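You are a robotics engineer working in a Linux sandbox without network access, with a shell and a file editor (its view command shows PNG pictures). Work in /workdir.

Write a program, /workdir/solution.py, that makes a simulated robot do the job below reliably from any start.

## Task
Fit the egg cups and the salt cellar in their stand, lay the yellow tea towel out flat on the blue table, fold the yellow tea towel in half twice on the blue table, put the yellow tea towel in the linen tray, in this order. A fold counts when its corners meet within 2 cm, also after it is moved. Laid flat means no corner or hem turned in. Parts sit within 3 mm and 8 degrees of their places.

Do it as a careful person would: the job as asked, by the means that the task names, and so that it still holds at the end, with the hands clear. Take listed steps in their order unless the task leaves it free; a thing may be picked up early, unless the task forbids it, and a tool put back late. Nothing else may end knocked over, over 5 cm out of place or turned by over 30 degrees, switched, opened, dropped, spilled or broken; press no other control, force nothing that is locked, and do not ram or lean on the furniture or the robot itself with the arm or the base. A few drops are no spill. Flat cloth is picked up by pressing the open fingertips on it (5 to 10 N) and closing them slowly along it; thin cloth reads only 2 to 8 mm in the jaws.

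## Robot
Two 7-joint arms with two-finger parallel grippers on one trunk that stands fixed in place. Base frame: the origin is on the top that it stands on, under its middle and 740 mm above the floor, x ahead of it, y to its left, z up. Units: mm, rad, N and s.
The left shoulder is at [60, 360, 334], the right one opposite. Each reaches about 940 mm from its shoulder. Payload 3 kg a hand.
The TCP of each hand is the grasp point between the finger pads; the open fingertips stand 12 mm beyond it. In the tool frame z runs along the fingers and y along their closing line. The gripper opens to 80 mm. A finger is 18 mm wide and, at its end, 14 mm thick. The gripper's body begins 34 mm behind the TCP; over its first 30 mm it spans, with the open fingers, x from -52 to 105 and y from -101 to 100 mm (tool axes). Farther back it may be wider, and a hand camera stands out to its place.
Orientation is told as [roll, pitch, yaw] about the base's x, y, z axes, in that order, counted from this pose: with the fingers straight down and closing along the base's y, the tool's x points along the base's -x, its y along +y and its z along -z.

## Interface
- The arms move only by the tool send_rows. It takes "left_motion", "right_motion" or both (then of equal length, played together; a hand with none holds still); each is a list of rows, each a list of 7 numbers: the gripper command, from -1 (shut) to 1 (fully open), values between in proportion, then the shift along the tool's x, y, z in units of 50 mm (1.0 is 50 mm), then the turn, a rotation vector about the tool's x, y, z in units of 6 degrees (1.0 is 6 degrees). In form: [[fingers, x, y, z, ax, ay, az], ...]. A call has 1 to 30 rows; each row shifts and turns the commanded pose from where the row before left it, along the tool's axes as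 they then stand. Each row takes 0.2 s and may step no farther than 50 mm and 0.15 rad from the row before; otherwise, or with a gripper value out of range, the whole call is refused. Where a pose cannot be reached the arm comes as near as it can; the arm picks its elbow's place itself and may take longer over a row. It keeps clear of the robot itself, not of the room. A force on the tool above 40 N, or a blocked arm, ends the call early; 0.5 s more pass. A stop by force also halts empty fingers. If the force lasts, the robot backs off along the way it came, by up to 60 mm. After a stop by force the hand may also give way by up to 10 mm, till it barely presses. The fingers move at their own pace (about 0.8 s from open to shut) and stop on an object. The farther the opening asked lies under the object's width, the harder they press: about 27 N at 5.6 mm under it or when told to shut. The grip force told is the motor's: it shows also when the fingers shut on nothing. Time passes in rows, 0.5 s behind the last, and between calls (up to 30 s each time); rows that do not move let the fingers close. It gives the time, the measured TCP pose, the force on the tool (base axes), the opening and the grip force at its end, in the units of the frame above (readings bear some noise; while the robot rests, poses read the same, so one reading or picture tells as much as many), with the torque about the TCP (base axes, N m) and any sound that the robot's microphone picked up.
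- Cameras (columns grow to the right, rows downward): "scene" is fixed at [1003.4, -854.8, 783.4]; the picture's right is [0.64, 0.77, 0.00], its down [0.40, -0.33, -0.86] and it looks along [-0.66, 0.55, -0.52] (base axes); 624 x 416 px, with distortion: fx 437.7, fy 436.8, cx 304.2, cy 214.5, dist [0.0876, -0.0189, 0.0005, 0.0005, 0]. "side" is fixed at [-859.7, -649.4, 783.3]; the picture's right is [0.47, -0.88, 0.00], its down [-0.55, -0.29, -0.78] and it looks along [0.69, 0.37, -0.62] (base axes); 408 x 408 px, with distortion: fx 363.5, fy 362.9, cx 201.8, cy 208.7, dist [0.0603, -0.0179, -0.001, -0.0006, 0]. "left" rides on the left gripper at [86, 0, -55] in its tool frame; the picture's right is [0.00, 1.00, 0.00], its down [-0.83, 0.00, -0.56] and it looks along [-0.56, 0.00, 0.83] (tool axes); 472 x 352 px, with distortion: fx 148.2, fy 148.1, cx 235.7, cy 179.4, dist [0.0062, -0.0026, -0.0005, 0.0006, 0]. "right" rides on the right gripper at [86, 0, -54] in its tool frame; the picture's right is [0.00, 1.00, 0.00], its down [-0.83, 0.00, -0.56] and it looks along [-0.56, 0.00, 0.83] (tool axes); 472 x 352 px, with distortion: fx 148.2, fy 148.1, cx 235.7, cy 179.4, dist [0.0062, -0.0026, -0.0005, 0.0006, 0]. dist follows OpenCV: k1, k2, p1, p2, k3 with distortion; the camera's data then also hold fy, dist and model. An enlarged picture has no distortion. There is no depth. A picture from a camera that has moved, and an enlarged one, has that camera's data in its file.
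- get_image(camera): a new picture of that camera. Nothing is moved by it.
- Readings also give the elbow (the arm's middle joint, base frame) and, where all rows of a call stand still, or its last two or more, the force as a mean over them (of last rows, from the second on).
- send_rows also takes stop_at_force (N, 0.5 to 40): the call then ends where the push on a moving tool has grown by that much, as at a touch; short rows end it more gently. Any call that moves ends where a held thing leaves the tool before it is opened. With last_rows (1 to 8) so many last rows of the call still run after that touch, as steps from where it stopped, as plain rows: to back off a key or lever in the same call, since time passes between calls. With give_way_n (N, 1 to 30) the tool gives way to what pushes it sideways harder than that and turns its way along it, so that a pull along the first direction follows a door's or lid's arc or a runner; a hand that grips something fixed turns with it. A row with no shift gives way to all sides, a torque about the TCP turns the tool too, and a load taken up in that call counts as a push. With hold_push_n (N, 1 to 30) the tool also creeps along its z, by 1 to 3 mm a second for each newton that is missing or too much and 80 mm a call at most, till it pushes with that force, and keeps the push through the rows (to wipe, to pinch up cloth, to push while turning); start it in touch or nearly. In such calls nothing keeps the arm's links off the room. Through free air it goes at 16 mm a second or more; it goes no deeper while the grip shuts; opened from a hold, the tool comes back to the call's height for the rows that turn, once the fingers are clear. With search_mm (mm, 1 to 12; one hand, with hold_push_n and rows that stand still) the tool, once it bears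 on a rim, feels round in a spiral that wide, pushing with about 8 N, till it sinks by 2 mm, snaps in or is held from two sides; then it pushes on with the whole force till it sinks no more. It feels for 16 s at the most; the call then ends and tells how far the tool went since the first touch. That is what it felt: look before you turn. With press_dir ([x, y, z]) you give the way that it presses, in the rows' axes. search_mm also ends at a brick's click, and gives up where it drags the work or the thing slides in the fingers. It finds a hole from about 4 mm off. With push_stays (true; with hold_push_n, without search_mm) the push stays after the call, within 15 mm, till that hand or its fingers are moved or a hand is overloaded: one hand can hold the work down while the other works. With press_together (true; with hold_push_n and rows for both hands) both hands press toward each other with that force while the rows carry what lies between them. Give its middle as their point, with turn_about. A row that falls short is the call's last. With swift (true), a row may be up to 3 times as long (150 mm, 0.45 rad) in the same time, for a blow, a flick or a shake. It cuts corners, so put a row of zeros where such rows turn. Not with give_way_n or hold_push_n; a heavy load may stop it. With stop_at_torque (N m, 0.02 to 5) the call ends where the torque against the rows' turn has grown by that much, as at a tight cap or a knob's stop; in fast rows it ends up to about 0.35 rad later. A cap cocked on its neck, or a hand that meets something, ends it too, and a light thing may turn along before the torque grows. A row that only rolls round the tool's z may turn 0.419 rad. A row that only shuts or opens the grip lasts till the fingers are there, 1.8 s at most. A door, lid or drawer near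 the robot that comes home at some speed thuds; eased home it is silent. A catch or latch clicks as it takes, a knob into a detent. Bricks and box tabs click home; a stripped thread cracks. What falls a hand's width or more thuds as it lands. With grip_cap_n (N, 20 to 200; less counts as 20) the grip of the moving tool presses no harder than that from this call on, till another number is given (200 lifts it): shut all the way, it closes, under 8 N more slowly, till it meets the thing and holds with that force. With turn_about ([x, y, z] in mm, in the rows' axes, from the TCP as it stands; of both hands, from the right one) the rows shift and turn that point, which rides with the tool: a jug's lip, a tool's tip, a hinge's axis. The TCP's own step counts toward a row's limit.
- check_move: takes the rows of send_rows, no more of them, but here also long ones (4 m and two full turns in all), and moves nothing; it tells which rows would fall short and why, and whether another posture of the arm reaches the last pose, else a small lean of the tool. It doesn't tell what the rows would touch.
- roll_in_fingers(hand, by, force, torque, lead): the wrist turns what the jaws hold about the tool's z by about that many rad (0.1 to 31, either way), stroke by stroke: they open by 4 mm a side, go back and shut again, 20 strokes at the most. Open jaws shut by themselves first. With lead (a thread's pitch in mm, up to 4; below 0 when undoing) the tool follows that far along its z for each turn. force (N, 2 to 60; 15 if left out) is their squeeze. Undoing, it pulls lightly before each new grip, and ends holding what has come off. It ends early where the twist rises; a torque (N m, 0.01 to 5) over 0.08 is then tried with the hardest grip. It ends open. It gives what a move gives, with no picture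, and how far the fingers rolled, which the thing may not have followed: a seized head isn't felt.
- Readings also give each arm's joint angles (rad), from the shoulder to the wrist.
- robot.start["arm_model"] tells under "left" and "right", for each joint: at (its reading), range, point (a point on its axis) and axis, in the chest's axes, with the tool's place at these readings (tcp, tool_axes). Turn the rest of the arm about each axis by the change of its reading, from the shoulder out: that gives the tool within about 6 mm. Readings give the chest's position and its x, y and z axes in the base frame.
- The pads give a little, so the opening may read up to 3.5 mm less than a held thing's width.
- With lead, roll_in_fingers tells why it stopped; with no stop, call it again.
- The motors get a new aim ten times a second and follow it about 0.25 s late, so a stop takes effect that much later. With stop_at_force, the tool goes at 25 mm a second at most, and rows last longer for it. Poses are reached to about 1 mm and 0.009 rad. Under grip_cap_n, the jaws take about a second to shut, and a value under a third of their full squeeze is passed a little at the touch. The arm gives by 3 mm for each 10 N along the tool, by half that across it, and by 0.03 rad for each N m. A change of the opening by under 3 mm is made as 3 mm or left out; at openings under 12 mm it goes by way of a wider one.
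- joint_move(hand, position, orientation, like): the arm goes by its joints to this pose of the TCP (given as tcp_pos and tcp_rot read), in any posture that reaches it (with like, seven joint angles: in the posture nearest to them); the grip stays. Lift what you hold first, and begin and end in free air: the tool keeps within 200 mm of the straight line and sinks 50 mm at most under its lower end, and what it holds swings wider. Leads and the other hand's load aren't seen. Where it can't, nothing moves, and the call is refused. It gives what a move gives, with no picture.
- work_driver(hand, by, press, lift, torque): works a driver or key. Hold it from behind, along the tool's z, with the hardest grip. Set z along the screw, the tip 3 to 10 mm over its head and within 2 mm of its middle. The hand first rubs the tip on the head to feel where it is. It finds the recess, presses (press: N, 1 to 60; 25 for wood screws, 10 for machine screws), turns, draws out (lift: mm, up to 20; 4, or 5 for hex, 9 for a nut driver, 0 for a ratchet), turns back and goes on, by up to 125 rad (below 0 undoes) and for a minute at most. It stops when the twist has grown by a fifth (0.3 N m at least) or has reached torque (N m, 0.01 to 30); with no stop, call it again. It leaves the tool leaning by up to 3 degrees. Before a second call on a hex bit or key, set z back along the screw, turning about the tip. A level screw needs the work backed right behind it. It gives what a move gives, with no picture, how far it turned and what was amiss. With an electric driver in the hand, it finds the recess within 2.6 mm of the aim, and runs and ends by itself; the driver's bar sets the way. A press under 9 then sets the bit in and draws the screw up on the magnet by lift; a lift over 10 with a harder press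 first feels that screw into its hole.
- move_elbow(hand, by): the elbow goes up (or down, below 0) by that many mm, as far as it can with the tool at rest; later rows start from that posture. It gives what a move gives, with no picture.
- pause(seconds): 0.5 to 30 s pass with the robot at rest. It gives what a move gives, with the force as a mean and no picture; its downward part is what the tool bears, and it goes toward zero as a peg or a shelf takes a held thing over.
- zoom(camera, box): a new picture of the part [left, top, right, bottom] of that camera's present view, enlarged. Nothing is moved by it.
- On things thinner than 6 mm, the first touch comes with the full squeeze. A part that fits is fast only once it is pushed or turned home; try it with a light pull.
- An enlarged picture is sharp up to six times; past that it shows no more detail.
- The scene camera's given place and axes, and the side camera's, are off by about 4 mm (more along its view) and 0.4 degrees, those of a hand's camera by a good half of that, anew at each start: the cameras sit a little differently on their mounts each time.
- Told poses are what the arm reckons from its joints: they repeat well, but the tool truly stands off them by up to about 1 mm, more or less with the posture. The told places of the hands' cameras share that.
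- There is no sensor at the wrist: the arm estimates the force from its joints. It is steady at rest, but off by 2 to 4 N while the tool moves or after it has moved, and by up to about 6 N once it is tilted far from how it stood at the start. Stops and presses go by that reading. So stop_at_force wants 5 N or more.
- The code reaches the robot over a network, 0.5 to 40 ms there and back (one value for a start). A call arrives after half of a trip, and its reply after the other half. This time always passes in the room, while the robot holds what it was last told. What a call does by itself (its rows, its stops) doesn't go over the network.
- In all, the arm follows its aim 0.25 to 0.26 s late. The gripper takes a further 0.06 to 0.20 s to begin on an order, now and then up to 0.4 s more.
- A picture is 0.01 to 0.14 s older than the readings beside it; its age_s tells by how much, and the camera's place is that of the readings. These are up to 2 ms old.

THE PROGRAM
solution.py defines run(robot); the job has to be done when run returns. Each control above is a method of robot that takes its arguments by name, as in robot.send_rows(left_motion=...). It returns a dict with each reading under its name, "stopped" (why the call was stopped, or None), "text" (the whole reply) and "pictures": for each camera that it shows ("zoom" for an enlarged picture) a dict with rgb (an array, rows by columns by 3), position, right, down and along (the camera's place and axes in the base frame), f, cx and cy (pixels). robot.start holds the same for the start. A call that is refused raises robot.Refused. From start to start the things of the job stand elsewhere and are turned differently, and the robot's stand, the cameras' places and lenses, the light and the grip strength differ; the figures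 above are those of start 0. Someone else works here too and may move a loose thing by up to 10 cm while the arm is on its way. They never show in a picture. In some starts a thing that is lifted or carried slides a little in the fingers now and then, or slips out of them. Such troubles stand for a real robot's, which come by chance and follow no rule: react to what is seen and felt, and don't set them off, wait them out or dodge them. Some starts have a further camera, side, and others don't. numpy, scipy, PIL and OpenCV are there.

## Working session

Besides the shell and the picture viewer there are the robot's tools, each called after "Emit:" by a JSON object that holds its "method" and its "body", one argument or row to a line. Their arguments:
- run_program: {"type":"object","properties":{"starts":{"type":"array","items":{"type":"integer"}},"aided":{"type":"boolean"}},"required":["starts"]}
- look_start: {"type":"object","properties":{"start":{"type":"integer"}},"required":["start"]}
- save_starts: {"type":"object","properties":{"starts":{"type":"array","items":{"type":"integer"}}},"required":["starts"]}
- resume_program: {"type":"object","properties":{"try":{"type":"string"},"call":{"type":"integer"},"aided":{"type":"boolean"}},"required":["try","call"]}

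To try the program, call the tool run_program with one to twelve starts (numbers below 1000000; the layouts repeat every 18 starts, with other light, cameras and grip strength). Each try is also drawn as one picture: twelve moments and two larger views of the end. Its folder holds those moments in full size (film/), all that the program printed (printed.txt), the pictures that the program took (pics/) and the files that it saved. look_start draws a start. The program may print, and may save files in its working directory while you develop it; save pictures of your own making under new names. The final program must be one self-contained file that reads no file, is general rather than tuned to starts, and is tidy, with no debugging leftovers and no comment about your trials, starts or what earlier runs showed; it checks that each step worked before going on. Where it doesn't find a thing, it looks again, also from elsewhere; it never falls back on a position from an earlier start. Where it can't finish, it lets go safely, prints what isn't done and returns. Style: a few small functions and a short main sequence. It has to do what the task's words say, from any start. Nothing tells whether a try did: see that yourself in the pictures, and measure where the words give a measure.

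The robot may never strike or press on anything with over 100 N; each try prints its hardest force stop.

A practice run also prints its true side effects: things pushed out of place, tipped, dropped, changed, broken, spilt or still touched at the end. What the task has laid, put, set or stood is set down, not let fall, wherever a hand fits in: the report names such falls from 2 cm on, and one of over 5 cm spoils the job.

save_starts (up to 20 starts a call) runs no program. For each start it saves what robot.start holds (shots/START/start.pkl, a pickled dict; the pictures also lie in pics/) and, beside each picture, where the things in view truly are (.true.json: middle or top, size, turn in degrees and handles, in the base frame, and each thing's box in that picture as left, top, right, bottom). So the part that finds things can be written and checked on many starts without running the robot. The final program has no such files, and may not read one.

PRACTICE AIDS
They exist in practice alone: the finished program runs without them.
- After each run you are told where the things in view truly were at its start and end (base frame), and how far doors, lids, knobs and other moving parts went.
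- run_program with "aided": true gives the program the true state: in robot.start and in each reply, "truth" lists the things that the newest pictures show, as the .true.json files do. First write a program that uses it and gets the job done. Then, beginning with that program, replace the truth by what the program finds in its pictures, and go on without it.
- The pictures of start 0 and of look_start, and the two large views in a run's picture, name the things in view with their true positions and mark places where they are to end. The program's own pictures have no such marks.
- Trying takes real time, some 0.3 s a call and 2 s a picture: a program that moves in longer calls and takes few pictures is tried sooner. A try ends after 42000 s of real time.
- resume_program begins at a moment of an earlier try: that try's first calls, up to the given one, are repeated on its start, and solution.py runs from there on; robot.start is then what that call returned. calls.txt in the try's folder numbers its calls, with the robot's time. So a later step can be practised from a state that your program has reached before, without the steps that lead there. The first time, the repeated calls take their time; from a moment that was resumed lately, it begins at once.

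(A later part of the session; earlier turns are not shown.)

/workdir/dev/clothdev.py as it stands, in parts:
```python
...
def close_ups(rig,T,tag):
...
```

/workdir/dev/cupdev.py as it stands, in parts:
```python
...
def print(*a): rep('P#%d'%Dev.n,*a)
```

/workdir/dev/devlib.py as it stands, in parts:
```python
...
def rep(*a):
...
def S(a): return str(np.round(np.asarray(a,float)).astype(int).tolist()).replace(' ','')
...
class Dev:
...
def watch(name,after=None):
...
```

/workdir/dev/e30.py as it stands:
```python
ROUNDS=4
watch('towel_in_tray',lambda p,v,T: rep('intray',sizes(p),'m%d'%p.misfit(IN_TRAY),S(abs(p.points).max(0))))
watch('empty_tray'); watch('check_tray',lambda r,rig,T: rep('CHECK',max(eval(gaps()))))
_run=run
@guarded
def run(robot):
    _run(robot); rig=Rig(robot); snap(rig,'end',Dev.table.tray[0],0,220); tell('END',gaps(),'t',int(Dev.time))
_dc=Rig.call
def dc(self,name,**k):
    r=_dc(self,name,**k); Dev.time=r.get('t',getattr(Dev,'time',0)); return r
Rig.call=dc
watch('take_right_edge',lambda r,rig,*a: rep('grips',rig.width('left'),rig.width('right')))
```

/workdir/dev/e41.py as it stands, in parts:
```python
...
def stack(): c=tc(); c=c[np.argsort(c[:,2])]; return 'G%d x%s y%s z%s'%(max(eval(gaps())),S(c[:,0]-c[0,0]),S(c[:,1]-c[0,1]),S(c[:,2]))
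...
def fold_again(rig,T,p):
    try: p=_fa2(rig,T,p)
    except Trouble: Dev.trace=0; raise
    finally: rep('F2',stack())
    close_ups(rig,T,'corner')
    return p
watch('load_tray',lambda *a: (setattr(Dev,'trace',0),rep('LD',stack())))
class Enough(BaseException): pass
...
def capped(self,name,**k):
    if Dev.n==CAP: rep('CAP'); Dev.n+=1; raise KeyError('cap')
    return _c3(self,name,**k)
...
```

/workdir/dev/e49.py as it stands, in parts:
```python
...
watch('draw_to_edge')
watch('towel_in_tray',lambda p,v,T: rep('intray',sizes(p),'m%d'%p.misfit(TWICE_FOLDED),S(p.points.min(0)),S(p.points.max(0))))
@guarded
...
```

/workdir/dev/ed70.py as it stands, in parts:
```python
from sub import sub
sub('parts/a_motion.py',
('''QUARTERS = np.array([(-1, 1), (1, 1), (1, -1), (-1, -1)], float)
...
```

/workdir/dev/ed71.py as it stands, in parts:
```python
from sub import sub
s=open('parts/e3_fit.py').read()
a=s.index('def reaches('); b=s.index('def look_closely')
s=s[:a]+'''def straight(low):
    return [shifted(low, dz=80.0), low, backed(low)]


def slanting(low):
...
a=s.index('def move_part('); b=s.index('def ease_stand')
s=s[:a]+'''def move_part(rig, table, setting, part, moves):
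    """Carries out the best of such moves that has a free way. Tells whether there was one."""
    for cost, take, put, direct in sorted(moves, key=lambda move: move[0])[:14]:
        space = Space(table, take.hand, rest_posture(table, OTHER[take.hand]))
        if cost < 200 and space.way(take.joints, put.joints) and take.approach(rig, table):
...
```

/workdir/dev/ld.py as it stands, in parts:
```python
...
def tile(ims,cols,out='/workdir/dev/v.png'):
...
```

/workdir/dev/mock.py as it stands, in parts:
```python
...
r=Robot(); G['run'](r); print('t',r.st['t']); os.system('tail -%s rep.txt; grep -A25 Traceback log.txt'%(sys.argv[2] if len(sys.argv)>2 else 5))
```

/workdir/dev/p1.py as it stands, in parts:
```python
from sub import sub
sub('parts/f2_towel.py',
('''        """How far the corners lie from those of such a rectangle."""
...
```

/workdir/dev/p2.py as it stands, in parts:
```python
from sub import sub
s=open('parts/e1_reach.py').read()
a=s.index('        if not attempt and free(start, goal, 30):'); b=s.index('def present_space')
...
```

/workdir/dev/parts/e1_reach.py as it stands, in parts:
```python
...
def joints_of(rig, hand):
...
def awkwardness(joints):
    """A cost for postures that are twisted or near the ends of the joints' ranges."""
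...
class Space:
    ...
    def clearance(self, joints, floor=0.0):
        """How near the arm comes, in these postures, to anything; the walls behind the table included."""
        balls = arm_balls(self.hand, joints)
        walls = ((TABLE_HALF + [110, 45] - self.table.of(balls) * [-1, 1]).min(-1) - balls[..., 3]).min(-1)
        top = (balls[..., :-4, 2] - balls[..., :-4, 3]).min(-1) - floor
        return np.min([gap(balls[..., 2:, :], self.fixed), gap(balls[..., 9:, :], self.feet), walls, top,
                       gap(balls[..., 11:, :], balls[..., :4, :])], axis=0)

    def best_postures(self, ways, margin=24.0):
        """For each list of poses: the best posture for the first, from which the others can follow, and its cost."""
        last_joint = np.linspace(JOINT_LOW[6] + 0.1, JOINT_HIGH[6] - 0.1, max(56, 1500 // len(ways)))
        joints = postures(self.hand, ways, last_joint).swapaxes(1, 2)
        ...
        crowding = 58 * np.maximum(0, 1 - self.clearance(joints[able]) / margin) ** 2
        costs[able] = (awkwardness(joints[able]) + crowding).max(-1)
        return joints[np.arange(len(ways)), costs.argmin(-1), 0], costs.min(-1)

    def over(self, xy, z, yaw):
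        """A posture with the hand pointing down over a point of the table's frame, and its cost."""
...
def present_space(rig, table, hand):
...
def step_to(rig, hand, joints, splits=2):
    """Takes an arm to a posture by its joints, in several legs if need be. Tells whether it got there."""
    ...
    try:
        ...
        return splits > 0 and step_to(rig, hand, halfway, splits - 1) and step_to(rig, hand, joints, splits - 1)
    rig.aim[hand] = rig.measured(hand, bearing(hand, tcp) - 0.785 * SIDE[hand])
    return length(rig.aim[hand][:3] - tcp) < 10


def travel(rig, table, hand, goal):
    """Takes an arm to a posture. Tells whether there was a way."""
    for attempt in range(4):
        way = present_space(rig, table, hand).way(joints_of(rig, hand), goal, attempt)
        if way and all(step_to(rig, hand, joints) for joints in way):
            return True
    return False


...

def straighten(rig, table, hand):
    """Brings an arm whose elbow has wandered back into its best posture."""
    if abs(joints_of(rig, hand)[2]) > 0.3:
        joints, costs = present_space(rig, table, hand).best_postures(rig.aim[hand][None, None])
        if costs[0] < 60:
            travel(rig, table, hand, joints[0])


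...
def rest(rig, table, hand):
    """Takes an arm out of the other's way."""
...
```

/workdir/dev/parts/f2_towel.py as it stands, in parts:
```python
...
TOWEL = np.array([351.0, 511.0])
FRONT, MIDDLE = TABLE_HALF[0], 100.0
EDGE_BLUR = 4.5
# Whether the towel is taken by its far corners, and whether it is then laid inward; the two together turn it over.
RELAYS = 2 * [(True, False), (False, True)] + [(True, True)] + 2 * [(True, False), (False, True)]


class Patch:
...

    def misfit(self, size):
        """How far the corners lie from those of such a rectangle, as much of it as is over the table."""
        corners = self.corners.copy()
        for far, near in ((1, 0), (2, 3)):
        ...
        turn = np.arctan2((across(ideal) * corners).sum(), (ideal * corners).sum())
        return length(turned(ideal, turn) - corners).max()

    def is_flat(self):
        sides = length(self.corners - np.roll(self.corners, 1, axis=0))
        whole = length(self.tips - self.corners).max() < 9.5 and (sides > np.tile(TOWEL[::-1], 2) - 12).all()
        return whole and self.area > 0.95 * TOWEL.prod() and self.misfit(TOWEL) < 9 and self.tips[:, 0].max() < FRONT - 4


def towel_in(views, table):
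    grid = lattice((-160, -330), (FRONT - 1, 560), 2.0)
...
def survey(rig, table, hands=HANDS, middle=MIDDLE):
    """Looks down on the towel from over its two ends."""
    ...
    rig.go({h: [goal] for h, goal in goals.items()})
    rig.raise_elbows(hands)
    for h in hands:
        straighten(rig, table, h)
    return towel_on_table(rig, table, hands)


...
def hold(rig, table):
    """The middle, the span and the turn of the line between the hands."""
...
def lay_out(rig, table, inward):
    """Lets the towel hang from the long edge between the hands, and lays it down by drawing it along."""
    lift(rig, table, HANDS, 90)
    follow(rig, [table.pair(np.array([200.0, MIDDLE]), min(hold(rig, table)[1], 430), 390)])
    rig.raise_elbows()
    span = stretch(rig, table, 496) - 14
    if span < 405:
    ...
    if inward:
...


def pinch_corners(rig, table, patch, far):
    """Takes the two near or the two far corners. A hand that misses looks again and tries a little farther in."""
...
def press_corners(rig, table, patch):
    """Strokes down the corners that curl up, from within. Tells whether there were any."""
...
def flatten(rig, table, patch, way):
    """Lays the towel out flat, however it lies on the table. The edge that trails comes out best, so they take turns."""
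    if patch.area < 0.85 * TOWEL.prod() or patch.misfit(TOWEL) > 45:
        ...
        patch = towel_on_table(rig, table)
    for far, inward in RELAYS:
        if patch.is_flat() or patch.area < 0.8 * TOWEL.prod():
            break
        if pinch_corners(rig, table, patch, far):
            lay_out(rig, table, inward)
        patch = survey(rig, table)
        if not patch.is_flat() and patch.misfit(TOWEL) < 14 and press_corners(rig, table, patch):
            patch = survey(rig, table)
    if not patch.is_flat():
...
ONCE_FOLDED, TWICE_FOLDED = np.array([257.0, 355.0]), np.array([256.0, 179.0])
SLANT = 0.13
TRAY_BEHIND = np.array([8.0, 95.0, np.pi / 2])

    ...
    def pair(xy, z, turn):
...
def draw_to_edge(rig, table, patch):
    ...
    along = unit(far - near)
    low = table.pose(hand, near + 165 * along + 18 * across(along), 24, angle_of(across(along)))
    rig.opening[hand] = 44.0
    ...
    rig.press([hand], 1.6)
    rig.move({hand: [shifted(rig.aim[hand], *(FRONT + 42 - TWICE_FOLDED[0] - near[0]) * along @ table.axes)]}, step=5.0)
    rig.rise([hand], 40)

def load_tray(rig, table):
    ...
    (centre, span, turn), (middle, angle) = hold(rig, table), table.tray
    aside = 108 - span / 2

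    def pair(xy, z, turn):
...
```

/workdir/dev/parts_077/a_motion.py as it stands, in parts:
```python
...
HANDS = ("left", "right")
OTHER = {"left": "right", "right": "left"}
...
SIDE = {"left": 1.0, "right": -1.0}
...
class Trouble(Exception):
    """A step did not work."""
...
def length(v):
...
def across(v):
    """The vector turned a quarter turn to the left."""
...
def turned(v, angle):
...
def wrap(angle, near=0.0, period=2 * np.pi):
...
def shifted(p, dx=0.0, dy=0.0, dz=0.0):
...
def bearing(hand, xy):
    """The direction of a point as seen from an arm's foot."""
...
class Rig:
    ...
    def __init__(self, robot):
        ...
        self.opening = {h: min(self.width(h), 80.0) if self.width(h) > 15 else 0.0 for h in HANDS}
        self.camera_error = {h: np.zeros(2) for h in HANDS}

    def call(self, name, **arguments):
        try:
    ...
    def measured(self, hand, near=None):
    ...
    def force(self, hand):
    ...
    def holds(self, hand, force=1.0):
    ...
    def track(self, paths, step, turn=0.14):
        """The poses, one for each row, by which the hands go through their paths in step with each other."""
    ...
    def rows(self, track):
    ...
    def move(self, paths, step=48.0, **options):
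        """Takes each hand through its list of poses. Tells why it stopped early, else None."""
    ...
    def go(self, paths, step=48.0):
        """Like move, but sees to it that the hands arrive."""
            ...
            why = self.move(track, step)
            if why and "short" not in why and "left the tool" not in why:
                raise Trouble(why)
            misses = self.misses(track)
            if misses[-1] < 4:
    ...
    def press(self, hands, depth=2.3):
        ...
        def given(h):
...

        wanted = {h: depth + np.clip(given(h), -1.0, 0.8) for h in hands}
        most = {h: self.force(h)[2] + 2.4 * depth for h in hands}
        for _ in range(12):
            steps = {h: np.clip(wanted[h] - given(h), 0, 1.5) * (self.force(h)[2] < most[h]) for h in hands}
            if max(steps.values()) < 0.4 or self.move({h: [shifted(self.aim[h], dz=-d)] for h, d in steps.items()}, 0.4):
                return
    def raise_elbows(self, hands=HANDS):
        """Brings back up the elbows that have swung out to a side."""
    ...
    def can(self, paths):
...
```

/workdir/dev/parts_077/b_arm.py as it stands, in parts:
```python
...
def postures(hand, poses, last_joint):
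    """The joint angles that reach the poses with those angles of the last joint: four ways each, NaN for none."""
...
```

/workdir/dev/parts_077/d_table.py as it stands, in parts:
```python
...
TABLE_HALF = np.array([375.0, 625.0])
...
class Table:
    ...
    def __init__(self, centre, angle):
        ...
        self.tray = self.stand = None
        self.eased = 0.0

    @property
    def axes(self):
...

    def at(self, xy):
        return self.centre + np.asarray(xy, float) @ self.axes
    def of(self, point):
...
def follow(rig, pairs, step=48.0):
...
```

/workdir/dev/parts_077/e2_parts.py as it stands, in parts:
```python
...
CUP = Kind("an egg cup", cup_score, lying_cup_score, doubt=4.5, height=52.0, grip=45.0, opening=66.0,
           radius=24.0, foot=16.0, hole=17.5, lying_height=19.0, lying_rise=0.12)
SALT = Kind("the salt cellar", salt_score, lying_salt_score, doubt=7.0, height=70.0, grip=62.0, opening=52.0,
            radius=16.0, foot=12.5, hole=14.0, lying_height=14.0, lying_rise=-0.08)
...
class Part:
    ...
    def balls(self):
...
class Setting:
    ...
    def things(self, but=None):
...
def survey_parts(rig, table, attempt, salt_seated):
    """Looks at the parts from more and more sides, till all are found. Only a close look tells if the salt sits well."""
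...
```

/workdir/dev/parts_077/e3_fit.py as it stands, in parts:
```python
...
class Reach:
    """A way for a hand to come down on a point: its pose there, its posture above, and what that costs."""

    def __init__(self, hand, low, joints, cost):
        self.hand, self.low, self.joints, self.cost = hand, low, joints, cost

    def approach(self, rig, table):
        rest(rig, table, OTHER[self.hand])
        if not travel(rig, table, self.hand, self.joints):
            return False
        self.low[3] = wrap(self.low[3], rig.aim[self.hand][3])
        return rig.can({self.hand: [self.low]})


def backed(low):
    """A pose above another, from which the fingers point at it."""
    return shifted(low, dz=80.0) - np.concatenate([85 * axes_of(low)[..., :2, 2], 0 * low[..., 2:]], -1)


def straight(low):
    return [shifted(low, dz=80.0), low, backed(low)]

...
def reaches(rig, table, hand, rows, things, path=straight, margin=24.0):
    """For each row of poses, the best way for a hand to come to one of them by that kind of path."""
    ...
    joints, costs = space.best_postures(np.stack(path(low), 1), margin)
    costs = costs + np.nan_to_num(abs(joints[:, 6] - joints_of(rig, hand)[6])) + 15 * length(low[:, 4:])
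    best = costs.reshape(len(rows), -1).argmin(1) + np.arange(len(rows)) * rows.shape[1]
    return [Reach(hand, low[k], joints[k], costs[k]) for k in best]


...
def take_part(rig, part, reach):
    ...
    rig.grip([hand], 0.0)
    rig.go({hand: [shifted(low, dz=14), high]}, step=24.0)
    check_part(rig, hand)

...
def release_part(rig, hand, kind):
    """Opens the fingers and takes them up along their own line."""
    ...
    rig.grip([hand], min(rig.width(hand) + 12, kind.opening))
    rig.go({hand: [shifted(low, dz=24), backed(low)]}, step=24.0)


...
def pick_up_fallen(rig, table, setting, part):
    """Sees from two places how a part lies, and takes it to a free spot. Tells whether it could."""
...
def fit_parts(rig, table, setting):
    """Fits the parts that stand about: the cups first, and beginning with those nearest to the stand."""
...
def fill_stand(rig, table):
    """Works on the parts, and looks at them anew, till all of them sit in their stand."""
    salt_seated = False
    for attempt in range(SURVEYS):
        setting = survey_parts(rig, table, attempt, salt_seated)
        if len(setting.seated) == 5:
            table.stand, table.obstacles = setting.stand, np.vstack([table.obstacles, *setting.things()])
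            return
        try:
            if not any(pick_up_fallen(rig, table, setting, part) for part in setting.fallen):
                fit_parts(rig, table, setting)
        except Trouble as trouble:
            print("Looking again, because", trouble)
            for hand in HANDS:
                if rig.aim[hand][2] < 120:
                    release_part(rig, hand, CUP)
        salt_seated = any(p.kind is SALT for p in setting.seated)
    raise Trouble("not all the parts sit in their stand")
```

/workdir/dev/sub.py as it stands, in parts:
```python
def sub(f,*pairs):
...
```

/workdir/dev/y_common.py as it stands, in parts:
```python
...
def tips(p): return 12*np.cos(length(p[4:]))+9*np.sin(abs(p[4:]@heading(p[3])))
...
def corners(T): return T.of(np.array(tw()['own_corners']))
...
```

```bash
cd /workdir/dev; cat > p3.py <<'E'
from sub import sub
sub('parts/a_motion.py',
('''            if why and "short" not in why and "left the tool" not in why:
                raise Trouble(why)
''','''            rising = all(poses[-1, 2] > self.aim[h][2] + 5 for h, poses in track.items())
            if why and "short" not in why and "left the tool" not in why and not ("force" in why and rising):
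                raise Trouble(why)
'''),
('''        self.camera_error = {h: np.zeros(2) for h in HANDS}
''','''        self.camera_error = {h: np.zeros(2) for h in HANDS}
        self.last_posture = {}
'''),
('''            steps = {h: np.clip(wanted[h] - given(h), 0, 1.5) * (self.force(h)[2] < most[h]) for h in hands}
''','''            steps = {h: np.clip(wanted[h] - given(h), 0, 1.5 - length(self.aim[h][4:])) * (self.force(h)[2] < most[h]) for h in hands}
'''),
('''        wanted = {h: depth + np.clip''','''        wanted = {h: depth * (1 - length(self.aim[h][4:]) / 2) + np.clip'''),
)
sub('parts/d_table.py',('''        self.eased = 0.0
''','''        self.eased = 0.0
        self.shunned = {h: np.zeros((0, 7)) for h in HANDS}
'''))
sub('parts/e1_reach.py',
('''        walls = ((TABLE_HALF + [110, 45] - self.table.of(balls) * [-1, 1]).min(-1) - balls[..., 3]).min(-1)
''','''        walls = ((TABLE_HALF + [90, 45] - self.table.of(balls) * [-1, 1]).min(-1) - balls[..., 3])[..., 2:].min(-1)
'''),
('''        costs[able] = (awkwardness(joints[able]) + crowding).max(-1)
''','''        failures = np.exp(-3 * length(joints[able][:, :1] - self.table.shunned[self.hand]) ** 2).sum(-1)
        costs[able] = (awkwardness(joints[able]) + crowding).max(-1) + 60 * failures
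'''),
('''    rig.aim[hand] = rig.measured(hand, bearing(hand, tcp) - 0.785 * SIDE[hand])
    return length(rig.aim[hand][:3] - tcp) < 10
''','''    rig.aim[hand], rig.last_posture[hand] = rig.measured(hand, bearing(hand, tcp) - 0.785 * SIDE[hand]), joints
    return length(rig.aim[hand][:3] - tcp) < 10


def withdraw(rig, hand, poses):
    """Takes a hand back up through poses or, if its arm is blocked, by the joints to the posture that it came from."""
    try:
        rig.go({hand: poses}, step=24.0)
    except Trouble:
        if not step_to(rig, hand, rig.last_posture[hand]):
            raise
'''),
('''    """Takes an arm to a posture. Tells whether there was a way."""
    for attempt in range(4):
        way = present_space(rig, table, hand).way(joints_of(rig, hand), goal, attempt)
        if way and all(step_to(rig, hand, joints) for joints in way):
            return True
    return False
''','''    """Takes an arm to a posture. Tells whether there was a way; if not, such postures are shunned from then on."""
    for attempt in range(3):
        way = present_space(rig, table, hand).way(joints_of(rig, hand), goal, attempt)
        if way and all(step_to(rig, hand, joints) for joints in way):
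            return True
    table.shunned[hand] = np.vstack([table.shunned[hand][-5:], goal])
    return False
'''),
('''def straighten(rig, table, hand):
    """Brings an arm whose elbow has wandered back into its best posture."""
    if abs(joints_of(rig, hand)[2]) > 0.3:
        joints, costs = present_space(rig, table, hand).best_postures(rig.aim[hand][None, None])
        if costs[0] < 60:
            travel(rig, table, hand, joints[0])
''','''def straighten(rig, table, hands=HANDS):
    """Brings arms whose elbows have wandered back into their best postures."""
    rig.raise_elbows(hands)
    for h in hands:
        if abs(joints_of(rig, h)[2]) > 0.3:
            joints, costs = present_space(rig, table, h).best_postures(rig.aim[h][None, None])
            if costs[0] < 60 and (not rig.holds(h) or length(joints[0] - joints_of(rig, h)) < 1.6):
                travel(rig, table, h, joints[0])
'''),
)
sub('parts/f2_towel.py',
('''    rig.raise_elbows(hands)
    for h in hands:
        straighten(rig, table, h)
    return towel_on_table''','''    straighten(rig, table, hands)
    return towel_on_table'''),
('''    follow(rig, [table.pair(np.array([200.0, MIDDLE]), min(hold(rig, table)[1], 430), 390)])
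    rig.raise_elbows()
''','''    for z in (230, 390)[int(hold(rig, table)[0][0] > 190):]:
        follow(rig, [table.pair(np.array([200.0, MIDDLE]), min(hold(rig, table)[1], 430), z)])
        straighten(rig, table)
'''),
('''TRAY_BEHIND = np.array([8.0,''','''TRAY_BEHIND = np.array([3.0,'''),
('''    rig.move({hand: [shifted(rig.aim[hand], *(FRONT + 42 - TWICE_FOLDED[0] - near[0]) * along @ table.axes)]}, step=5.0)
''','''    way = (FRONT + 48 - TWICE_FOLDED[0] - near[0]) * along @ table.axes
    rig.move({hand: [rig.aim[hand] + [*way, -0.3, -0.08, 0.0, 0.0]]}, step=5.0)
'''),
('''along + 18 * across(along), 24,''','''along + 18 * across(along), 21,'''),
('''    aside = 108 - span / 2''','''    aside = 114 - span / 2'''),
)
sub('parts/e3_fit.py',
('''    """A way for a hand to come down on a point: its pose there, its posture above, and what that costs."""

    def __init__(self, hand, low, joints, cost):
        self.hand, self.low, self.joints, self.cost = hand, low, joints, cost

    def approach(self, rig, table):
        rest(rig, table, OTHER[self.hand])
        if not travel(rig, table, self.hand, self.joints):
            return False
        self.low[3] = wrap(self.low[3], rig.aim[self.hand][3])
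        return rig.can({self.hand: [self.low]})
''','''    """A way for a hand to come down on a point: its pose there, its posture above, and what that costs."""

    def __init__(self, hand, low, joints, cost, anew):
        self.hand, self.low, self.joints, self.cost, self.anew = hand, low, joints, cost, anew

    def approach(self, rig, table):
        """Brings the hand above the point, with another heading if the first will not do. Tells whether it could."""
        rest(rig, table, OTHER[self.hand])
        for _ in range(3):
            if travel(rig, table, self.hand, self.joints):
                self.low[3] = wrap(self.low[3], rig.aim[self.hand][3])
                if rig.can({self.hand: [self.low]}):
                    return True
                table.shun(self.hand, self.joints)
            other = self.anew()
            if other.cost > self.cost + 45:
                break
            self.low, self.joints = other.low, other.joints
        return False
'''),
('''    costs = costs + np.nan_to_num(abs(joints[:, 6] - joints_of(rig, hand)[6])) + 15 * length(low[:, 4:])
    best = costs.reshape(len(rows), -1).argmin(1) + np.arange(len(rows)) * rows.shape[1]
    return [Reach(hand, low[k], joints[k], costs[k]) for k in best]
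''','''    costs += np.nan_to_num(abs(joints[:, 6] - joints_of(rig, hand)[6]) + joints[:, 0] ** 4 / 2) + 15 * length(low[:, 4:])
    best = costs.reshape(len(rows), -1).argmin(1) + np.arange(len(rows)) * rows.shape[1]
    return [Reach(hand, low[k].copy(), joints[k], costs[k], lambda row=row: reaches(rig, table, hand, row[None], things, path, margin)[0])
            for k, row in zip(best, rows)]
'''),
('''    rig.go({hand: [shifted(low, dz=14), high]}, step=24.0)
''','''    withdraw(rig, hand, [shifted(low, dz=14), high])
'''),
('''    rig.go({hand: [shifted(low, dz=24), backed(low)]}, step=24.0)
''','''    withdraw(rig, hand, [shifted(low, dz=24), backed(low)])
'''),
('''        setting = survey_parts(rig, table, attempt, salt_seated)
        if len(setting.seated) == 5:
            table.stand, table.obstacles = setting.stand, np.vstack([table.obstacles, *setting.things()])
            return
        try:
            if not any(pick_up_fallen(rig, table, setting, part) for part in setting.fallen):
                fit_parts(rig, table, setting)
        except Trouble as trouble:
            print("Looking again, because", trouble)
            for hand in HANDS:
                if rig.aim[hand][2] < 120:
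                    release_part(rig, hand, CUP)
        salt_seated = any(p.kind is SALT for p in setting.seated)
''','''        try:
            setting = survey_parts(rig, table, attempt, any(p.kind is SALT for p in seated))
            seated = setting.seated
            if len(seated) == 5:
                table.stand, table.obstacles = setting.stand, np.vstack([table.obstacles, *setting.things()])
                return
            if not any(pick_up_fallen(rig, table, setting, part) for part in setting.fallen):
                fit_parts(rig, table, setting)
        except Trouble as trouble:
            print("Looking again, because", trouble)
            for hand in HANDS:
                if rig.aim[hand][2] < 120:
                    with contextlib.suppress(Trouble):
                        release_part(rig, hand, CUP)
'''),
('''    salt_seated = False
    for attempt''','''    seated = []
    for attempt'''),
)
sub('parts/e1_reach.py',('''    table.shunned[hand] = np.vstack([table.shunned[hand][-5:], goal])
''','''    table.shun(hand, goal)
'''))
sub('parts/d_table.py',('''    def at(self, xy):''','''    def shun(self, hand, joints):
        """Keeps in mind the last few postures that an arm could not get to, or go on from."""
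        self.shunned[hand] = np.vstack([self.shunned[hand][-5:], joints])

    def at(self, xy):'''))
E
python3 p3.py; grep -n "travel\|straighten\|rest_posture" cupdev.py clothdev.py e*.py | head; cat cupdev.py | cut -c1-260
```

```text
cupdev.py:29:watch('travel',lambda r,*a: r or log('NO WAY'))
e22.py:32:            Dev.tag='pick'; rig.grip([h],64 if cup else 50); assert travel(rig,T,h,qa); up=rig.aim[h]; a[3]=wrap(a[3],rig.aim[h][3])
e22.py:36:            Dev.tag='place'; assert travel(rig,T,h,qb); b[3]=wrap(b[3],rig.aim[h][3]); look(rig,h,field(T,H[-1],85,16))
e27.py:25:    J,c=present_space(rig,T,'right').best_postures(Q(30,90)[None,None]); assert travel(rig,T,'right',J[0]); rig.go({'right':[Q(85,15)],'left':[T.pose('left',near,200,0.)]}); rig.go({'right':[Q(50,-38),Q(qx,-38)]},step=15.)
e43.py:9:    if not np.isfinite(costs[0]) or not travel(rig, table, hand, joints[0]): raise Trouble("the right arm cannot get to the table's edge")
ed70.py:36:('''    goal = rest_posture(table, hand)
ed70.py:37:''','''    goal = rest_posture(table, hand)
ed71.py:23:    space = Space(table, hand, rest_posture(table, OTHER[hand]), things)
ed71.py:48:        idle = 8 * (length(joints_of(rig, hand) - rest_posture(table, hand)) < 0.2)
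ed71.py:82:        space = Space(table, take.hand, rest_posture(table, OTHER[take.hand]))
def truth_of(kind): return np.array([t['centre'] for t in Dev.truth['banded egg cup' if kind is CUP else 'blue salt cellar']])
def true_stand(): t=Dev.truth['egg cup stand'][0]; return np.array(t['centre'][:2]),np.radians(t['yaw'])
def perr(kind,xy): P=truth_of(kind)[:,:2]; return (nearest(P,xy)-xy)
def F1(a): return str(np.round(np.asarray(a,float),1).tolist()).replace(' ','')
def w_sp(st,rig,T,*a):
    rep('survey #%d t%d'%(Dev.n,rig.state['t']),st.whole,'stand',S(st.stand[0]-true_stand()[0]),'seated',len(st.seated),*['%s%d'%(('c' if p.kind is CUP else 's')+'L'*(p.lie is not None),length(perr(p.kind,p.xy))) for p in st.loose+st.fallen])
watch('survey_parts',w_sp)
watch('look_closely',lambda r,rig,h,p,reach: log('close',F1(perr(p.kind,r)),F1(r-p.xy)))
watch('take_part',lambda r,rig,p,re: log('took',re.hand,'cost',int(re.cost),'w',rig.width(re.hand)))
watch('round_edge',lambda r,v,g,reach,z,rad,*a: log('edge',rad,F1(r-g),'true',F1(nearest(holes_of(true_stand(),CUP if rad>15 else SALT),r)-r if z==STAND_TOP else perr(CUP if rad>15 else SALT,r))))
watch('refit_stand',lambda r,rig,h,st: log('refit',F1(st.stand[0]-true_stand()[0]),F1(np.degrees(wrap(st.stand[1]-true_stand()[1],0,np.pi/2)))))
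def w_seat(r,rig,st,kind,re):
    P=truth_of(kind); k=np.argmin(length(P[:,:2]-re.low[:2])); rep('seat #%d'%Dev.n,re.hand[0],'p%.1f'%length(re.low[4:]),len(st.seated),'off %.0f z%d'%(length(holes_of(true_stand(),kind)-P[k,:2]).min(),P[k,2]))
watch('seat_part',w_seat)
watch('set_down',lambda r,rig,h,kind,low: rep('set_down #%d'%Dev.n,h[0],'p%.1f'%length(low[4:])))
watch('ease_stand',lambda r,rig,T,st: log("eased",T.eased))
_mp=move_part
def move_part(rig,T,st,part,moves):
    moves=sorted(moves,key=lambda m:m[0]); log('options',[(t.hand[0],round(length(t.low[4:]),1),round(length(p.low[4:]),1),int(min(t.cost,999)),int(min(p.cost,999)),d) for c,t,p,d in moves[:6]])
    r=_mp(rig,T,st,part,moves)
    if not r: rep('no move',S(T.of(part.xy)))
    return r
watch('move_part'); watch('pick_up_fallen')
_fl=Kind.fit_lying
def fit_lying(self,V,g):
    l,s=_fl(self,V,g); t=min(Dev.truth['banded egg cup' if self is CUP else 'blue salt cellar'],key=lambda t:length(t['centre']-l[:3]))
    rep('lie',self.name[-3:],S(Dev.table.of(l)),'%.2f'%s,'err',S(l[:3]-t['centre']),'h%d'%np.degrees(wrap(l[3]-np.radians(t['yaw']+90),0,np.pi)),'rise %d/%d'%(np.degrees(l[4]),90-t['tilt'])); return l,s
Kind.fit_lying=fit_lying
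watch('travel',lambda r,*a: r or log('NO WAY'))
def print(*a): rep('P#%d'%Dev.n,*a)
```

```bash
cd /workdir/dev; cat > p4.py <<'E'
from sub import sub
sub('parts/e1_reach.py',('''    table.shun(hand, goal)
''',''),('''Tells whether there was a way; if not, such postures are shunned from then on."""''','''Tells whether there was a way."""'''))
sub('parts/d_table.py',('''    def shun(self, hand, joints):
        """Keeps in mind the last few postures that an arm could not get to, or go on from."""
        self.shunned[hand] = np.vstack([self.shunned[hand][-5:], joints])

''',''),('''{h: np.zeros((0, 7)) for h in HANDS}''','''{h: [] for h in HANDS}'''))
sub('parts/e1_reach.py',('''joints[able][:, :1] - self.table.shunned[self.hand])''','''joints[able][:, :1] - np.reshape(self.table.shunned[self.hand], (-1, 7)))'''))
sub('parts/e3_fit.py',('''                table.shun(self.hand, self.joints)
''','''            table.shunned[self.hand] = table.shunned[self.hand][-7:] + [self.joints]
'''),('''*setting.things()])
                return''','''*setting.things()])
                table.shunned = {h: [] for h in HANDS}
                return'''))
E
python3 p4.py; cat > t51.py <<'E'
import sys,re,glob
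for f in sorted(glob.glob('/workdir/runs/%s_start*/rep.txt'%sys.argv[1])):
    out=[]
    for l in open(f):
        m=re.match(r'F#(\d+) z\[(.*?)\] off\[(.*?)\] tip\[(.*?)\] m(\d+) ?(FLAT)?',l)
        if m:
            z,o,t=[eval(m[k]) for k in(2,3,4)]
            out.append(''.join('%s%d/%d%s'%('abcd'[k],o[k],t[k],'^%d'%z[k]*(z[k]>8)) for k in range(4) if o[k]>11 or t[k]>9 or z[k]>8)+('m'+m[5])*(int(m[5])>8)+('=OK#'+m[1] if m[6] else '.'))
        elif l.strip() in('in','out','ramp'): out.append(l[0].upper())
        elif l.startswith('P#'): out.append('\n   '+l.split()[0]+' '+l.strip()[-22:])
        elif l.startswith('span') and not 490<int(l[5:])<500: out.append('s'+l[5:].strip())
        elif l.startswith('pcor') and 'X' in l: out.append('x')
        elif l.startswith('pfet'): out.append('FETCH')
        elif l.startswith('sv#') and 'A0.' in l and float(l.split()[1][1:])>.5: out.append(l.split()[1])
    print(f.split('/')[3][-3:],' '.join(out))
E
python3 t51.py 077
```

```text
180 
   P#49  is not in the fingers 
   P#98  is not in the fingers FETCH s570 s488 I a19/3m16. x a19/4d14/7m19. x a19/3d13/8m23. s486 O a8/7^12b50/3c44/2d7/7^13m27. I a4/4^9=OK#463 
   P#503 first fold is not true s580 s469 I a9/10^12c8/12d8/16^23m35. x a9/10^12c8/11d9/17^22m34. x a9/10^12c7/10d10/18^22m34. s481 O a8/6^11b15/13c8/12d17/18^25m16. s477 I d33/17^33. R d7/8^13=OK#703
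181 
   P#18  is not in the fingers FETCH s486 A0.71 s580 s460 I a23/12d48/13^22m21. x x x a20/12c14/12^10d45/11^19m32. I d12/12m13. R d8/10. x x s489 O b16/10m13. R b20/16. I d22/17. R d28/16. x I a28/7b5/4^9c22/15^18d10/15m17. x O b5/8^13c24/15^14d8/4^16m13. R b1/3^9c22/19^12d9/4^16. I b9/10c20/16^21m10. R b10/10c14/10^19m10. O c11/14. R =OK#749 
   P#876 s now the measured one s373 s579 I 
   P#1035 owel does not lie flat s510 A0.56
182 FETCH s580 s487 I a13/7^17d8/6^15=OK#281 
   P#391 folded within the tray s488 s580 I a20/13^16c9/8^15d13/10^17. s489 O a18/12^18c4/8^9d15/9^17m12. R a8/6^16d9/8^14. I a5/8^16d4/5^16=OK#654 
   P#774 folded within the tray s540 s580 s456 I c14/16d32/13^21m49. x O b22/5d31/25m19. s479 I b4/5^9d29/16. R d25/8. s489 O b6/6^10d30/19.
183 
   P#85 n egg cup to its place 
   P#118  is not in the fingers 
   P#199 n egg cup to its place 
   P#243 n egg cup to its place 
   P#288 n egg cup to its place FETCH s575 s481 I a66/19b12/16c6/3^14d19/7^17m38. O a3/5^9d10/4^9=OK#552 
   P#612 s now the measured one s367 A0.67 
   P#707 ped out of the fingers A0.51 s579 s464 I A0.52 
   P#833 owel does not lie flat A0.52 s579 s314 
   P#955 long edge of the towel 
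   P#977 folded and in the tray
184 FETCH s580 
   P#220 ped out of the fingers s437 s580 s458 I a62/22b13/18d26/3^16m29. x O a6/7^10d8/5^11=OK#405
185 
   P#87 s now the measured one FETCH s553 s425 I a51/16^29b26/19d19/15^14m55. 
   P#225 owel does not lie flat a51/16^29b24/17d19/17^14m54. s563 s446 I a87/48^15d7/6^18. O a9/6^12d7/4^13=OK#340 
   P#387 ped out of the fingers s580 s423 I a20/10c10/10d28/15^18m38. s481 O d7/8^10m11. R b15/1m12. s490 I b9/6^12d9/13. R b7/6^10=OK#643
186 
   P#11  is not in the fingers 
   P#81  is not in the fingers FETCH s520 s446 A0.55 s539 A0.53 s580 s463 I a35/27^15d15/11m9. O a18/21b12/13c10/11. R a27/16c22/17. I a25/16. R a25/13. O a9/14b17/13c11/10. R a10/11b27/13c21/15. I a25/15. R a26/16. I a13/9^17b26/17^14c9/5^11d8/8^18. R a6/7^14b12/10^16c7/4^9d2/7^11. O a7/7^13b20/20c6/1^12d2/5^11. R a6/5^13b26/26c6/0^12d3/7^10. x s486 I a13/15^12b12/8^15d2/5^18m10. R a11/12^10b10/7^14d2/6^19. O a9/7^13b7/10c6/3^11d4/5^19m10. R a6/7^11c5/2^11d5/4^19. I a9/8^9d1/5^15. R a9/10^9d1/1^12. 
   P#878 owel does not lie flat a10/11^9d1/7^12. a10/11^9d1/7^12. O a2/3^10c4/2^10d1/2^12=OK#930
187 
   P#43  is not in the fingers FETCH s574 s407 
   P#241 long edge of the towel s542 A0.54 s580 I d9/11^16. 
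   P#480 folded within the tray s519 A0.52 s580 s489 I a14/14b35/10c10/5^13d3/8^12m39. s456 O b30/11d7/2^12m20. s476 I d5/8^14m14. O a25/4b6/6^14c9/11d10/5^12m13. R a23/3c25/13d6/4^9m12. s473 I a43/23c6/4^11d7/9^9m12. R a45/26c8/5^11m10. I a13/8^32d15/10m14. O b29/11^31c19/3^28d11/6^19m18. I d5/10^9. R d7/11. x x O b25/17. R b26/15d3/3^9. I =OK#1006 
   P#1083 econd fold is not true
188 
   P#12  is not in the fingers 
   P#50  is not in the fingers 
   P#87  is not in the fingers FETCH s504 A0.60 s580 
   P#329 s now the measured one s580 s457 I a19/4^19b9/12d12/10m40. x O b10/11m13. R m13. I a10/12. R =OK#527 
   P#647 folded within the tray s580 s470 I a22/29. O a11/13. R c14/12. I a31/17m13. R a25/12. O a42/23b9/10. R a42/23b23/9c17/11. I a46/20m9. R a57/29m9. I a18/3b48/35d18/9^12m15. x x x a21/2b49/35c9/11d19/9^12m24. I a23/1b49/34d29/13m16.
189 
   P#87  is not in the fingers FETCH s561 s490 I a13/5^20=OK#348 
   P#462 s now the measured one s447 A0.55 s580 s488 I a13/4^20d18/12^18. x x O a21/14^20b25/9c14/10d18/11^19m32. x s486 I b10/10^12d21/11^11. R b4/5^9d11/15^12. O b9/11d10/11^13. R b23/16d10/11^13. I d10/12^18. R d7/5^12=OK#821 
   P#930 et to the table's edge s443 A0.66
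190 
   P#84  is not in the fingers 
   P#256  is not in the fingers FETCH s535 A0.55 s580 
   P#474 el cannot be picked up s559 s448 I A0.55 
   P#591 owel does not lie flat A0.55 s580 s480 I a12/14^30d26/28. x O a11/6^23d18/21m9. R a5/3^17d11/13m10. s483 I a5/9^16d21/30^14. R a4/5^9d8/10. O a1/1^9=OK#800 
   P#906 s now the measured one s580 s469 
   P#1008 ped out of the fingers 
   P#1031 folded and in the tray
191 FETCH s509 A0.59 s549 A0.59 s580 s476 I a20/17b8/19d16/9^16m10. x O d14/8^15=OK#373
```

```bash
cd /workdir/dev; cat > t52.py <<'E'
import sys,re,glob,numpy as np,collections
R=collections.defaultdict(list)
for f in sorted(glob.glob('/workdir/runs/07[017]_start*/rep.txt')+glob.glob('/workdir/runs/06[5]_start*/rep.txt')):
    last=None; op=''
    for l in open(f):
        m=re.match(r'F#(\d+) z\[(.*?)\] off\[(.*?)\] tip\[(.*?)\] m(\d+) ?(FLAT)?',l)
        if m:
            cur=np.array([eval(m[k]) for k in(2,3,4)]).T
            if last is not None and op and int(m[5])<25 and lm<25:
                for k in range(4):
                    z,o,t=last[k]
                    role=op if op=='R' else op+('f' if far else 'n')+('held' if (k in(1,2))==far else 'free')
                    if op=='R' and t<=5: continue
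                    cls=('good' if o<=11 and t<=9 else 'small' if o<=17 else 'big')+('^' if z>8 else '_')
                    R[role,cls].append((cur[k][1]<=11 and cur[k][2]<=9,cur[k][1]>17,cur[k][0]>8))
            last,op,lm=cur,'',int(m[5])
        elif l.strip() in('in','out','ramp'):
            op=l[0].upper()
            if op!='R': n+=1; far=None
            if op!='R': far=FAR.pop(0) if FAR else None
        elif l.startswith('P#') or l.startswith('sv#'): last=None
        if l.startswith('survey #') or l.startswith('tray'):
            n=0
            if 'FAR' not in globals() or globals().get('ff')!=f:
                ff=f; T=open(f.replace('rep.','log.')).read(); FAR=[]
                for m in re.finditer(r'>> lay_out\n#\d+ \S+ t \S+ l \[(\S+) ',T): FAR.append(float(m[1])>190)
for k in sorted(R): a=np.array(R[k]); print(*k,len(a),'good %.2f big %.2f up %.2f'%tuple(a.mean(0)))
E
python3 t52.py
```

```text
Iffree big^ 1 good 0.00 big 1.00 up 0.00
Iffree big_ 6 good 0.00 big 0.67 up 0.33
Iffree good^ 5 good 0.60 big 0.20 up 0.80
Iffree good_ 11 good 0.64 big 0.18 up 0.09
Iffree small_ 1 good 0.00 big 1.00 up 1.00
Ifheld big^ 2 good 1.00 big 0.00 up 0.00
Ifheld big_ 5 good 0.80 big 0.20 up 0.20
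Ifheld good_ 14 good 0.71 big 0.14 up 0.29
Ifheld small_ 3 good 1.00 big 0.00 up 0.00
Infree big^ 4 good 0.25 big 0.75 up 0.75
Infree big_ 14 good 0.79 big 0.07 up 0.29
Infree good^ 4 good 0.75 big 0.00 up 0.00
Infree good_ 21 good 0.90 big 0.05 up 0.00
Infree small^ 1 good 1.00 big 0.00 up 1.00
Infree small_ 8 good 0.88 big 0.00 up 0.12
Inheld big^ 4 good 0.00 big 0.75 up 1.00
Inheld big_ 5 good 0.00 big 0.80 up 0.20
Inheld good^ 17 good 0.88 big 0.00 up 0.82
Inheld good_ 17 good 0.71 big 0.12 up 0.12
Inheld small^ 7 good 0.14 big 0.43 up 0.43
Inheld small_ 2 good 0.00 big 1.00 up 0.50
Offree big^ 11 good 0.27 big 0.45 up 0.82
Offree big_ 7 good 0.29 big 0.43 up 0.14
Offree good^ 15 good 1.00 big 0.00 up 0.93
Offree good_ 9 good 0.89 big 0.00 up 0.11
Offree small^ 12 good 0.33 big 0.08 up 0.92
Offree small_ 6 good 1.00 big 0.00 up 0.33
Ofheld big^ 4 good 0.00 big 1.00 up 1.00
Ofheld big_ 1 good 0.00 big 1.00 up 0.00
Ofheld good^ 6 good 0.67 big 0.00 up 0.50
Ofheld good_ 42 good 0.60 big 0.14 up 0.12
Ofheld small^ 2 good 0.00 big 0.50 up 0.00
Ofheld small_ 5 good 0.40 big 0.20 up 0.00
Onfree good_ 9 good 0.67 big 0.11 up 0.11
Onfree small^ 1 good 0.00 big 1.00 up 1.00
Onheld big^ 1 good 0.00 big 0.00 up 1.00
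Onheld big_ 2 good 0.00 big 0.50 up 0.00
Onheld good^ 2 good 1.00 big 0.00 up 1.00
Onheld good_ 4 good 0.75 big 0.25 up 0.00
Onheld small_ 1 good 1.00 big 0.00 up 0.00
R big^ 10 good 0.30 big 0.10 up 0.80
R big_ 18 good 0.06 big 0.83 up 0.00
R good^ 15 good 0.93 big 0.00 up 0.60
R good_ 40 good 0.93 big 0.03 up 0.03
R small^ 22 good 0.68 big 0.00 up 0.68
R small_ 31 good 0.52 big 0.32 up 0.00
```

```bash
cd /workdir/dev; sed -i 's/^            if last is not None and op and int(m\[5\])<25 and lm<25:/            cur0=cur\n            if last is not None and op=="I" and far: cur=cur[[1,0,3,2]]\n&/; s/last,op,lm=cur,/last,op,lm=cur0,/' t52.py; sed -i "s#07\[017\]_start\*/rep.txt')+glob.glob('/workdir/runs/06\[5\]#07[017]_start*/rep.txt')+glob.glob('/workdir/runs/0[56]?#" t52.py; python3 t52.py | grep -v "^On\|^R"
```

```text
Iffree big^ 1 good 1.00 big 0.00 up 0.00
Iffree big_ 7 good 0.29 big 0.57 up 0.43
Iffree good^ 5 good 1.00 big 0.00 up 0.20
Iffree good_ 18 good 1.00 big 0.00 up 0.22
Iffree small^ 2 good 1.00 big 0.00 up 0.00
Iffree small_ 3 good 0.33 big 0.00 up 0.33
Ifheld big^ 2 good 0.50 big 0.00 up 0.50
Ifheld big_ 6 good 0.50 big 0.50 up 0.33
Ifheld good^ 1 good 0.00 big 1.00 up 1.00
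Ifheld good_ 23 good 0.26 big 0.35 up 0.43
Ifheld small^ 1 good 0.00 big 1.00 up 1.00
Ifheld small_ 3 good 0.67 big 0.33 up 0.00
Infree big^ 5 good 0.20 big 0.60 up 0.80
Infree big_ 27 good 0.74 big 0.11 up 0.15
Infree good^ 6 good 0.83 big 0.00 up 0.17
Infree good_ 35 good 0.94 big 0.03 up 0.00
Infree small^ 2 good 1.00 big 0.00 up 0.50
Infree small_ 17 good 0.88 big 0.06 up 0.12
Inheld big^ 4 good 0.00 big 0.75 up 1.00
Inheld big_ 7 good 0.00 big 0.86 up 0.14
Inheld good^ 31 good 0.84 big 0.00 up 0.77
Inheld good_ 34 good 0.76 big 0.09 up 0.12
Inheld small^ 10 good 0.20 big 0.40 up 0.60
Inheld small_ 6 good 0.17 big 0.33 up 0.17
Offree big^ 17 good 0.35 big 0.35 up 0.71
Offree big_ 13 good 0.38 big 0.46 up 0.23
Offree good^ 24 good 1.00 big 0.00 up 0.79
Offree good_ 22 good 0.95 big 0.00 up 0.05
Offree small^ 15 good 0.27 big 0.07 up 0.93
Offree small_ 13 good 0.77 big 0.08 up 0.54
Ofheld big^ 4 good 0.00 big 1.00 up 1.00
Ofheld big_ 3 good 0.00 big 0.67 up 0.33
Ofheld good^ 10 good 0.60 big 0.10 up 0.60
Ofheld good_ 75 good 0.59 big 0.13 up 0.09
Ofheld small^ 2 good 0.00 big 0.50 up 0.00
Ofheld small_ 10 good 0.30 big 0.10 up 0.10
```

```bash
cd /workdir/dev; cat > p5.py <<'E'
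from sub import sub
sub('parts/f2_towel.py',
('''# Whether the towel is taken by its far corners, and whether it is then laid inward; the two together turn it over.
RELAYS = 2 * [(True, False), (False, True)] + [(True, True)] + 2 * [(True, False), (False, True)]
''','''RELAYS = 10
'''),
('''    def misfit(self, size):
        """How far the corners lie from those of such a rectangle, as much of it as is over the table."""
''','''    def misfits(self, size):
        """How far the corners lie from those of such a rectangle, as much of it as is over the table."""
'''),
('''        return length(turned(ideal, turn) - corners).max()
''','''        return length(turned(ideal, turn) - corners)

    def misfit(self, size):
        return self.misfits(size).max()

    def flaws(self):
        """How much is amiss at each corner of the towel, laid out."""
        return np.maximum(self.misfits(TOWEL), length(self.tips - self.corners))
'''),
('''        whole = length(self.tips - self.corners).max() < 9.5 and (sides > np.tile(TOWEL[::-1], 2) - 12).all()
        return whole and self.area > 0.95 * TOWEL.prod() and self.misfit(TOWEL) < 9 and self.tips[:, 0].max() < FRONT - 4
''','''        whole = (sides > np.tile(TOWEL[::-1], 2) - 12).all() and self.area > 0.95 * TOWEL.prod()
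        return whole and self.flaws().max() < 9.5 and self.tips[:, 0].max() < FRONT - 4
'''),
('''The edge that trails comes out best, so they take turns."""''','''An edge comes out best by trailing behind the other."""'''),
('''    for far, inward in RELAYS:
        if patch.is_flat() or patch.area < 0.8 * TOWEL.prod():
            break
        if pinch_corners(rig, table, patch, far):
            lay_out(rig, table, inward)
        patch = survey(rig, table)
        if not patch.is_flat() and patch.misfit(TOWEL) < 14 and press_corners(rig, table, patch):
''','''    held, run = True, 0
    for _ in range(RELAYS):
        if patch.is_flat() or patch.area < 0.8 * TOWEL.prod():
            break
        flaws = patch.flaws()
        far = (flaws[::3].max() > min(11, flaws[1:3].max()) or run < -1) if held else run < 0
        run = max(run, 0) + 1 if far else min(run, 0) - 1
        held = pinch_corners(rig, table, patch, far)
        if held:
            lay_out(rig, table, not far or run % 3 == 0)
        patch = survey(rig, table)
        if not patch.is_flat() and patch.flaws().max() < 19 and press_corners(rig, table, patch):
'''),
)
sub('e41.py',('''    if Dev.n==CAP: rep('CAP'); Dev.n+=1; raise KeyError('cap')''','''    if Dev.n>=CAP: rep('CAP'); raise KeyError('cap')'''),
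('''    close_ups(rig,T,'corner')
''',''),
("watch('load_tray',","watch('draw_to_edge'); watch('twice_folded',lambda r,*a: Dev.tag=='load_tray' and rep('DR',stack(),S(r.corners[[0,3]])))\nwatch('load_tray',"),
("S(abs(p.points).max(0))","S(p.points.min(0)),S(p.points.max(0))"))
E
python3 p5.py; ./build.sh cupdev.py clothdev.py m1.py; timeout 500 python3 mock.py 3 1 2>&1 | tail -15
```

```text
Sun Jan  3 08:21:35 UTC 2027
tray #183 [49,377,-6]
t 225.9Traceback (most recent call last):
  File "/workdir/dev/p5.py", line 49, in <module>
    sub('e41.py',('''    if Dev.n==CAP: rep('CAP'); Dev.n+=1; raise KeyError('cap')''','''    if Dev.n>=CAP: rep('CAP'); raise KeyError('cap')'''),
    ~~~^^^^^^^^^^^^^^^^^^^^^^^^^^^^^^^^^^^^^^^^^^^^^^^^^^^^^^^^^^^^^^^^^^^^^^^^^^^^^^^^^^^^^^^^^^^^^^^^^^^^^^^^^^^^^^^^^^^^^^^^^^^^^^^^^^^^^^^^^^^^
    ('''    close_ups(rig,T,'corner')
    ^^^^^^^^^^^^^^^^^^^^^^^^^^^^^^^^^
    ''',''),
    ^^^^^^^^
    ("watch('load_tray',","watch('draw_to_edge'); watch('twice_folded',lambda r,*a: Dev.tag=='load_tray' and rep('DR',stack(),S(r.corners[[0,3]])))\nwatch('load_tray',"),
    ^^^^^^^^^^^^^^^^^^^^^^^^^^^^^^^^^^^^^^^^^^^^^^^^^^^^^^^^^^^^^^^^^^^^^^^^^^^^^^^^^^^^^^^^^^^^^^^^^^^^^^^^^^^^^^^^^^^^^^^^^^^^^^^^^^^^^^^^^^^^^^^^^^^^^^^^^^^^^^^^^^^^^^
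    ("S(abs(p.points).max(0))","S(p.points.min(0)),S(p.points.max(0))"))
    ^^^^^^^^^^^^^^^^^^^^^^^^^^^^^^^^^^^^^^^^^^^^^^^^^^^^^^^^^^^^^^^^^^^^
  File "/workdir/dev/sub.py", line 4, in sub
    assert a in s,(f,a)
           ^^^^^^
AssertionError: ('e41.py', 'S(abs(p.points).max(0))')
```

```bash
cd /workdir/dev; grep -l "abs(p.points)" e*.py; sed -i 's/IN_TRAY/TWICE_FOLDED/; s/S(abs(p.points).max(0))/S(p.points.min(0)),S(p.points.max(0))/' e30.py; python3 - <<'E'
from sub import sub
sub('e41.py',('''    if Dev.n==CAP: rep('CAP'); Dev.n+=1; raise KeyError('cap')''','''    if Dev.n>=CAP: rep('CAP'); raise KeyError('cap')'''),
('''    close_ups(rig,T,'corner')
''',''),
("watch('load_tray',","watch('draw_to_edge'); watch('twice_folded',lambda r,*a: Dev.tag=='load_tray' and rep('DR',stack(),S(r.corners[[0,3]])))\nwatch('load_tray',"))
E
grep -n "IN_TRAY" *.py | cut -c1-60; cat m1.py | cut -c1-200; grep -n "def survey\|towel" mock.py | head -5;  ./build.sh cupdev.py clothdev.py trace.py e41.py e30.py; python3 -m pyflakes ../solution.py 2>/dev/null | head
```

```text
e30.py
p1.py:14:IN_TRAY = np.array([255.0, 178.0])
p1.py:82:('''(abs(patch.points) > TRAY_HALF - 3).any() or pa
def see_tray(rig,T): hover(rig,T,'left',np.maximum(T.tray[0],(120,0)),350,-np.pi/2)
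def P(c,s):
    g=lattice((-160,-330),(374,560),2.); return Patch(g,inside(g,np.array(c),0,np.array(s)/2)>0,np.zeros(g.shape[:2]+(3,)))
@guarded
def run(robot):
    global towel_on_table
    rig=Rig(robot); T=find_table(rig); T.stand=true_stand(); home=np.r_[T.tray]; rep(S(home*[1,1,57.3])); rest(rig,T,'left')
    slide_tray(rig,T,TRAY_ASIDE); towel_on_table=lambda *a: P((190,100),(350,505)); p=survey(rig,T)
    if VAR:
        globals()["towel_in"]=lambda *a: p; globals()["stretch"]=lambda rig,T,m: m
        rest(rig,T,'left'); fetch_towel(rig,T); survey(rig,T); hold_long_edge(rig,T,hold_corners(rig,T,p,(1,.25))); lay_out(rig,T,True); survey(rig,T)
        pinch_corners(rig,T,p,True); lay_out(rig,T,False); pinch_corners(rig,T,survey(rig,T),False); lay_out(rig,T,True); survey(rig,T)
    check_cameras(rig,T); p.tips=p.tips+9; press_corners(rig,T,p); p.tips=p.tips-9; survey(rig,T)
    y=max(T.of(holes_of(T.stand,CUP))[:,1].max()+292,-10); rep('y',y); T.obstacles=np.vstack([T.obstacles]+[Part(CUP,h,8.).balls() for h in holes_of(T.stand,CUP)])
    towel_on_table=lambda *a: P((265,y),(220,356)); p=fold_once(rig,T,p)
    towel_on_table=lambda *a: P((270,y+95),(208,182)); p=fold_again(rig,T,p)
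    load_tray(rig,T); slide_tray(rig,T,(160.,280.,home[2]),home); rest(rig,T,'left')
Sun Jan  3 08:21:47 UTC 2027
```

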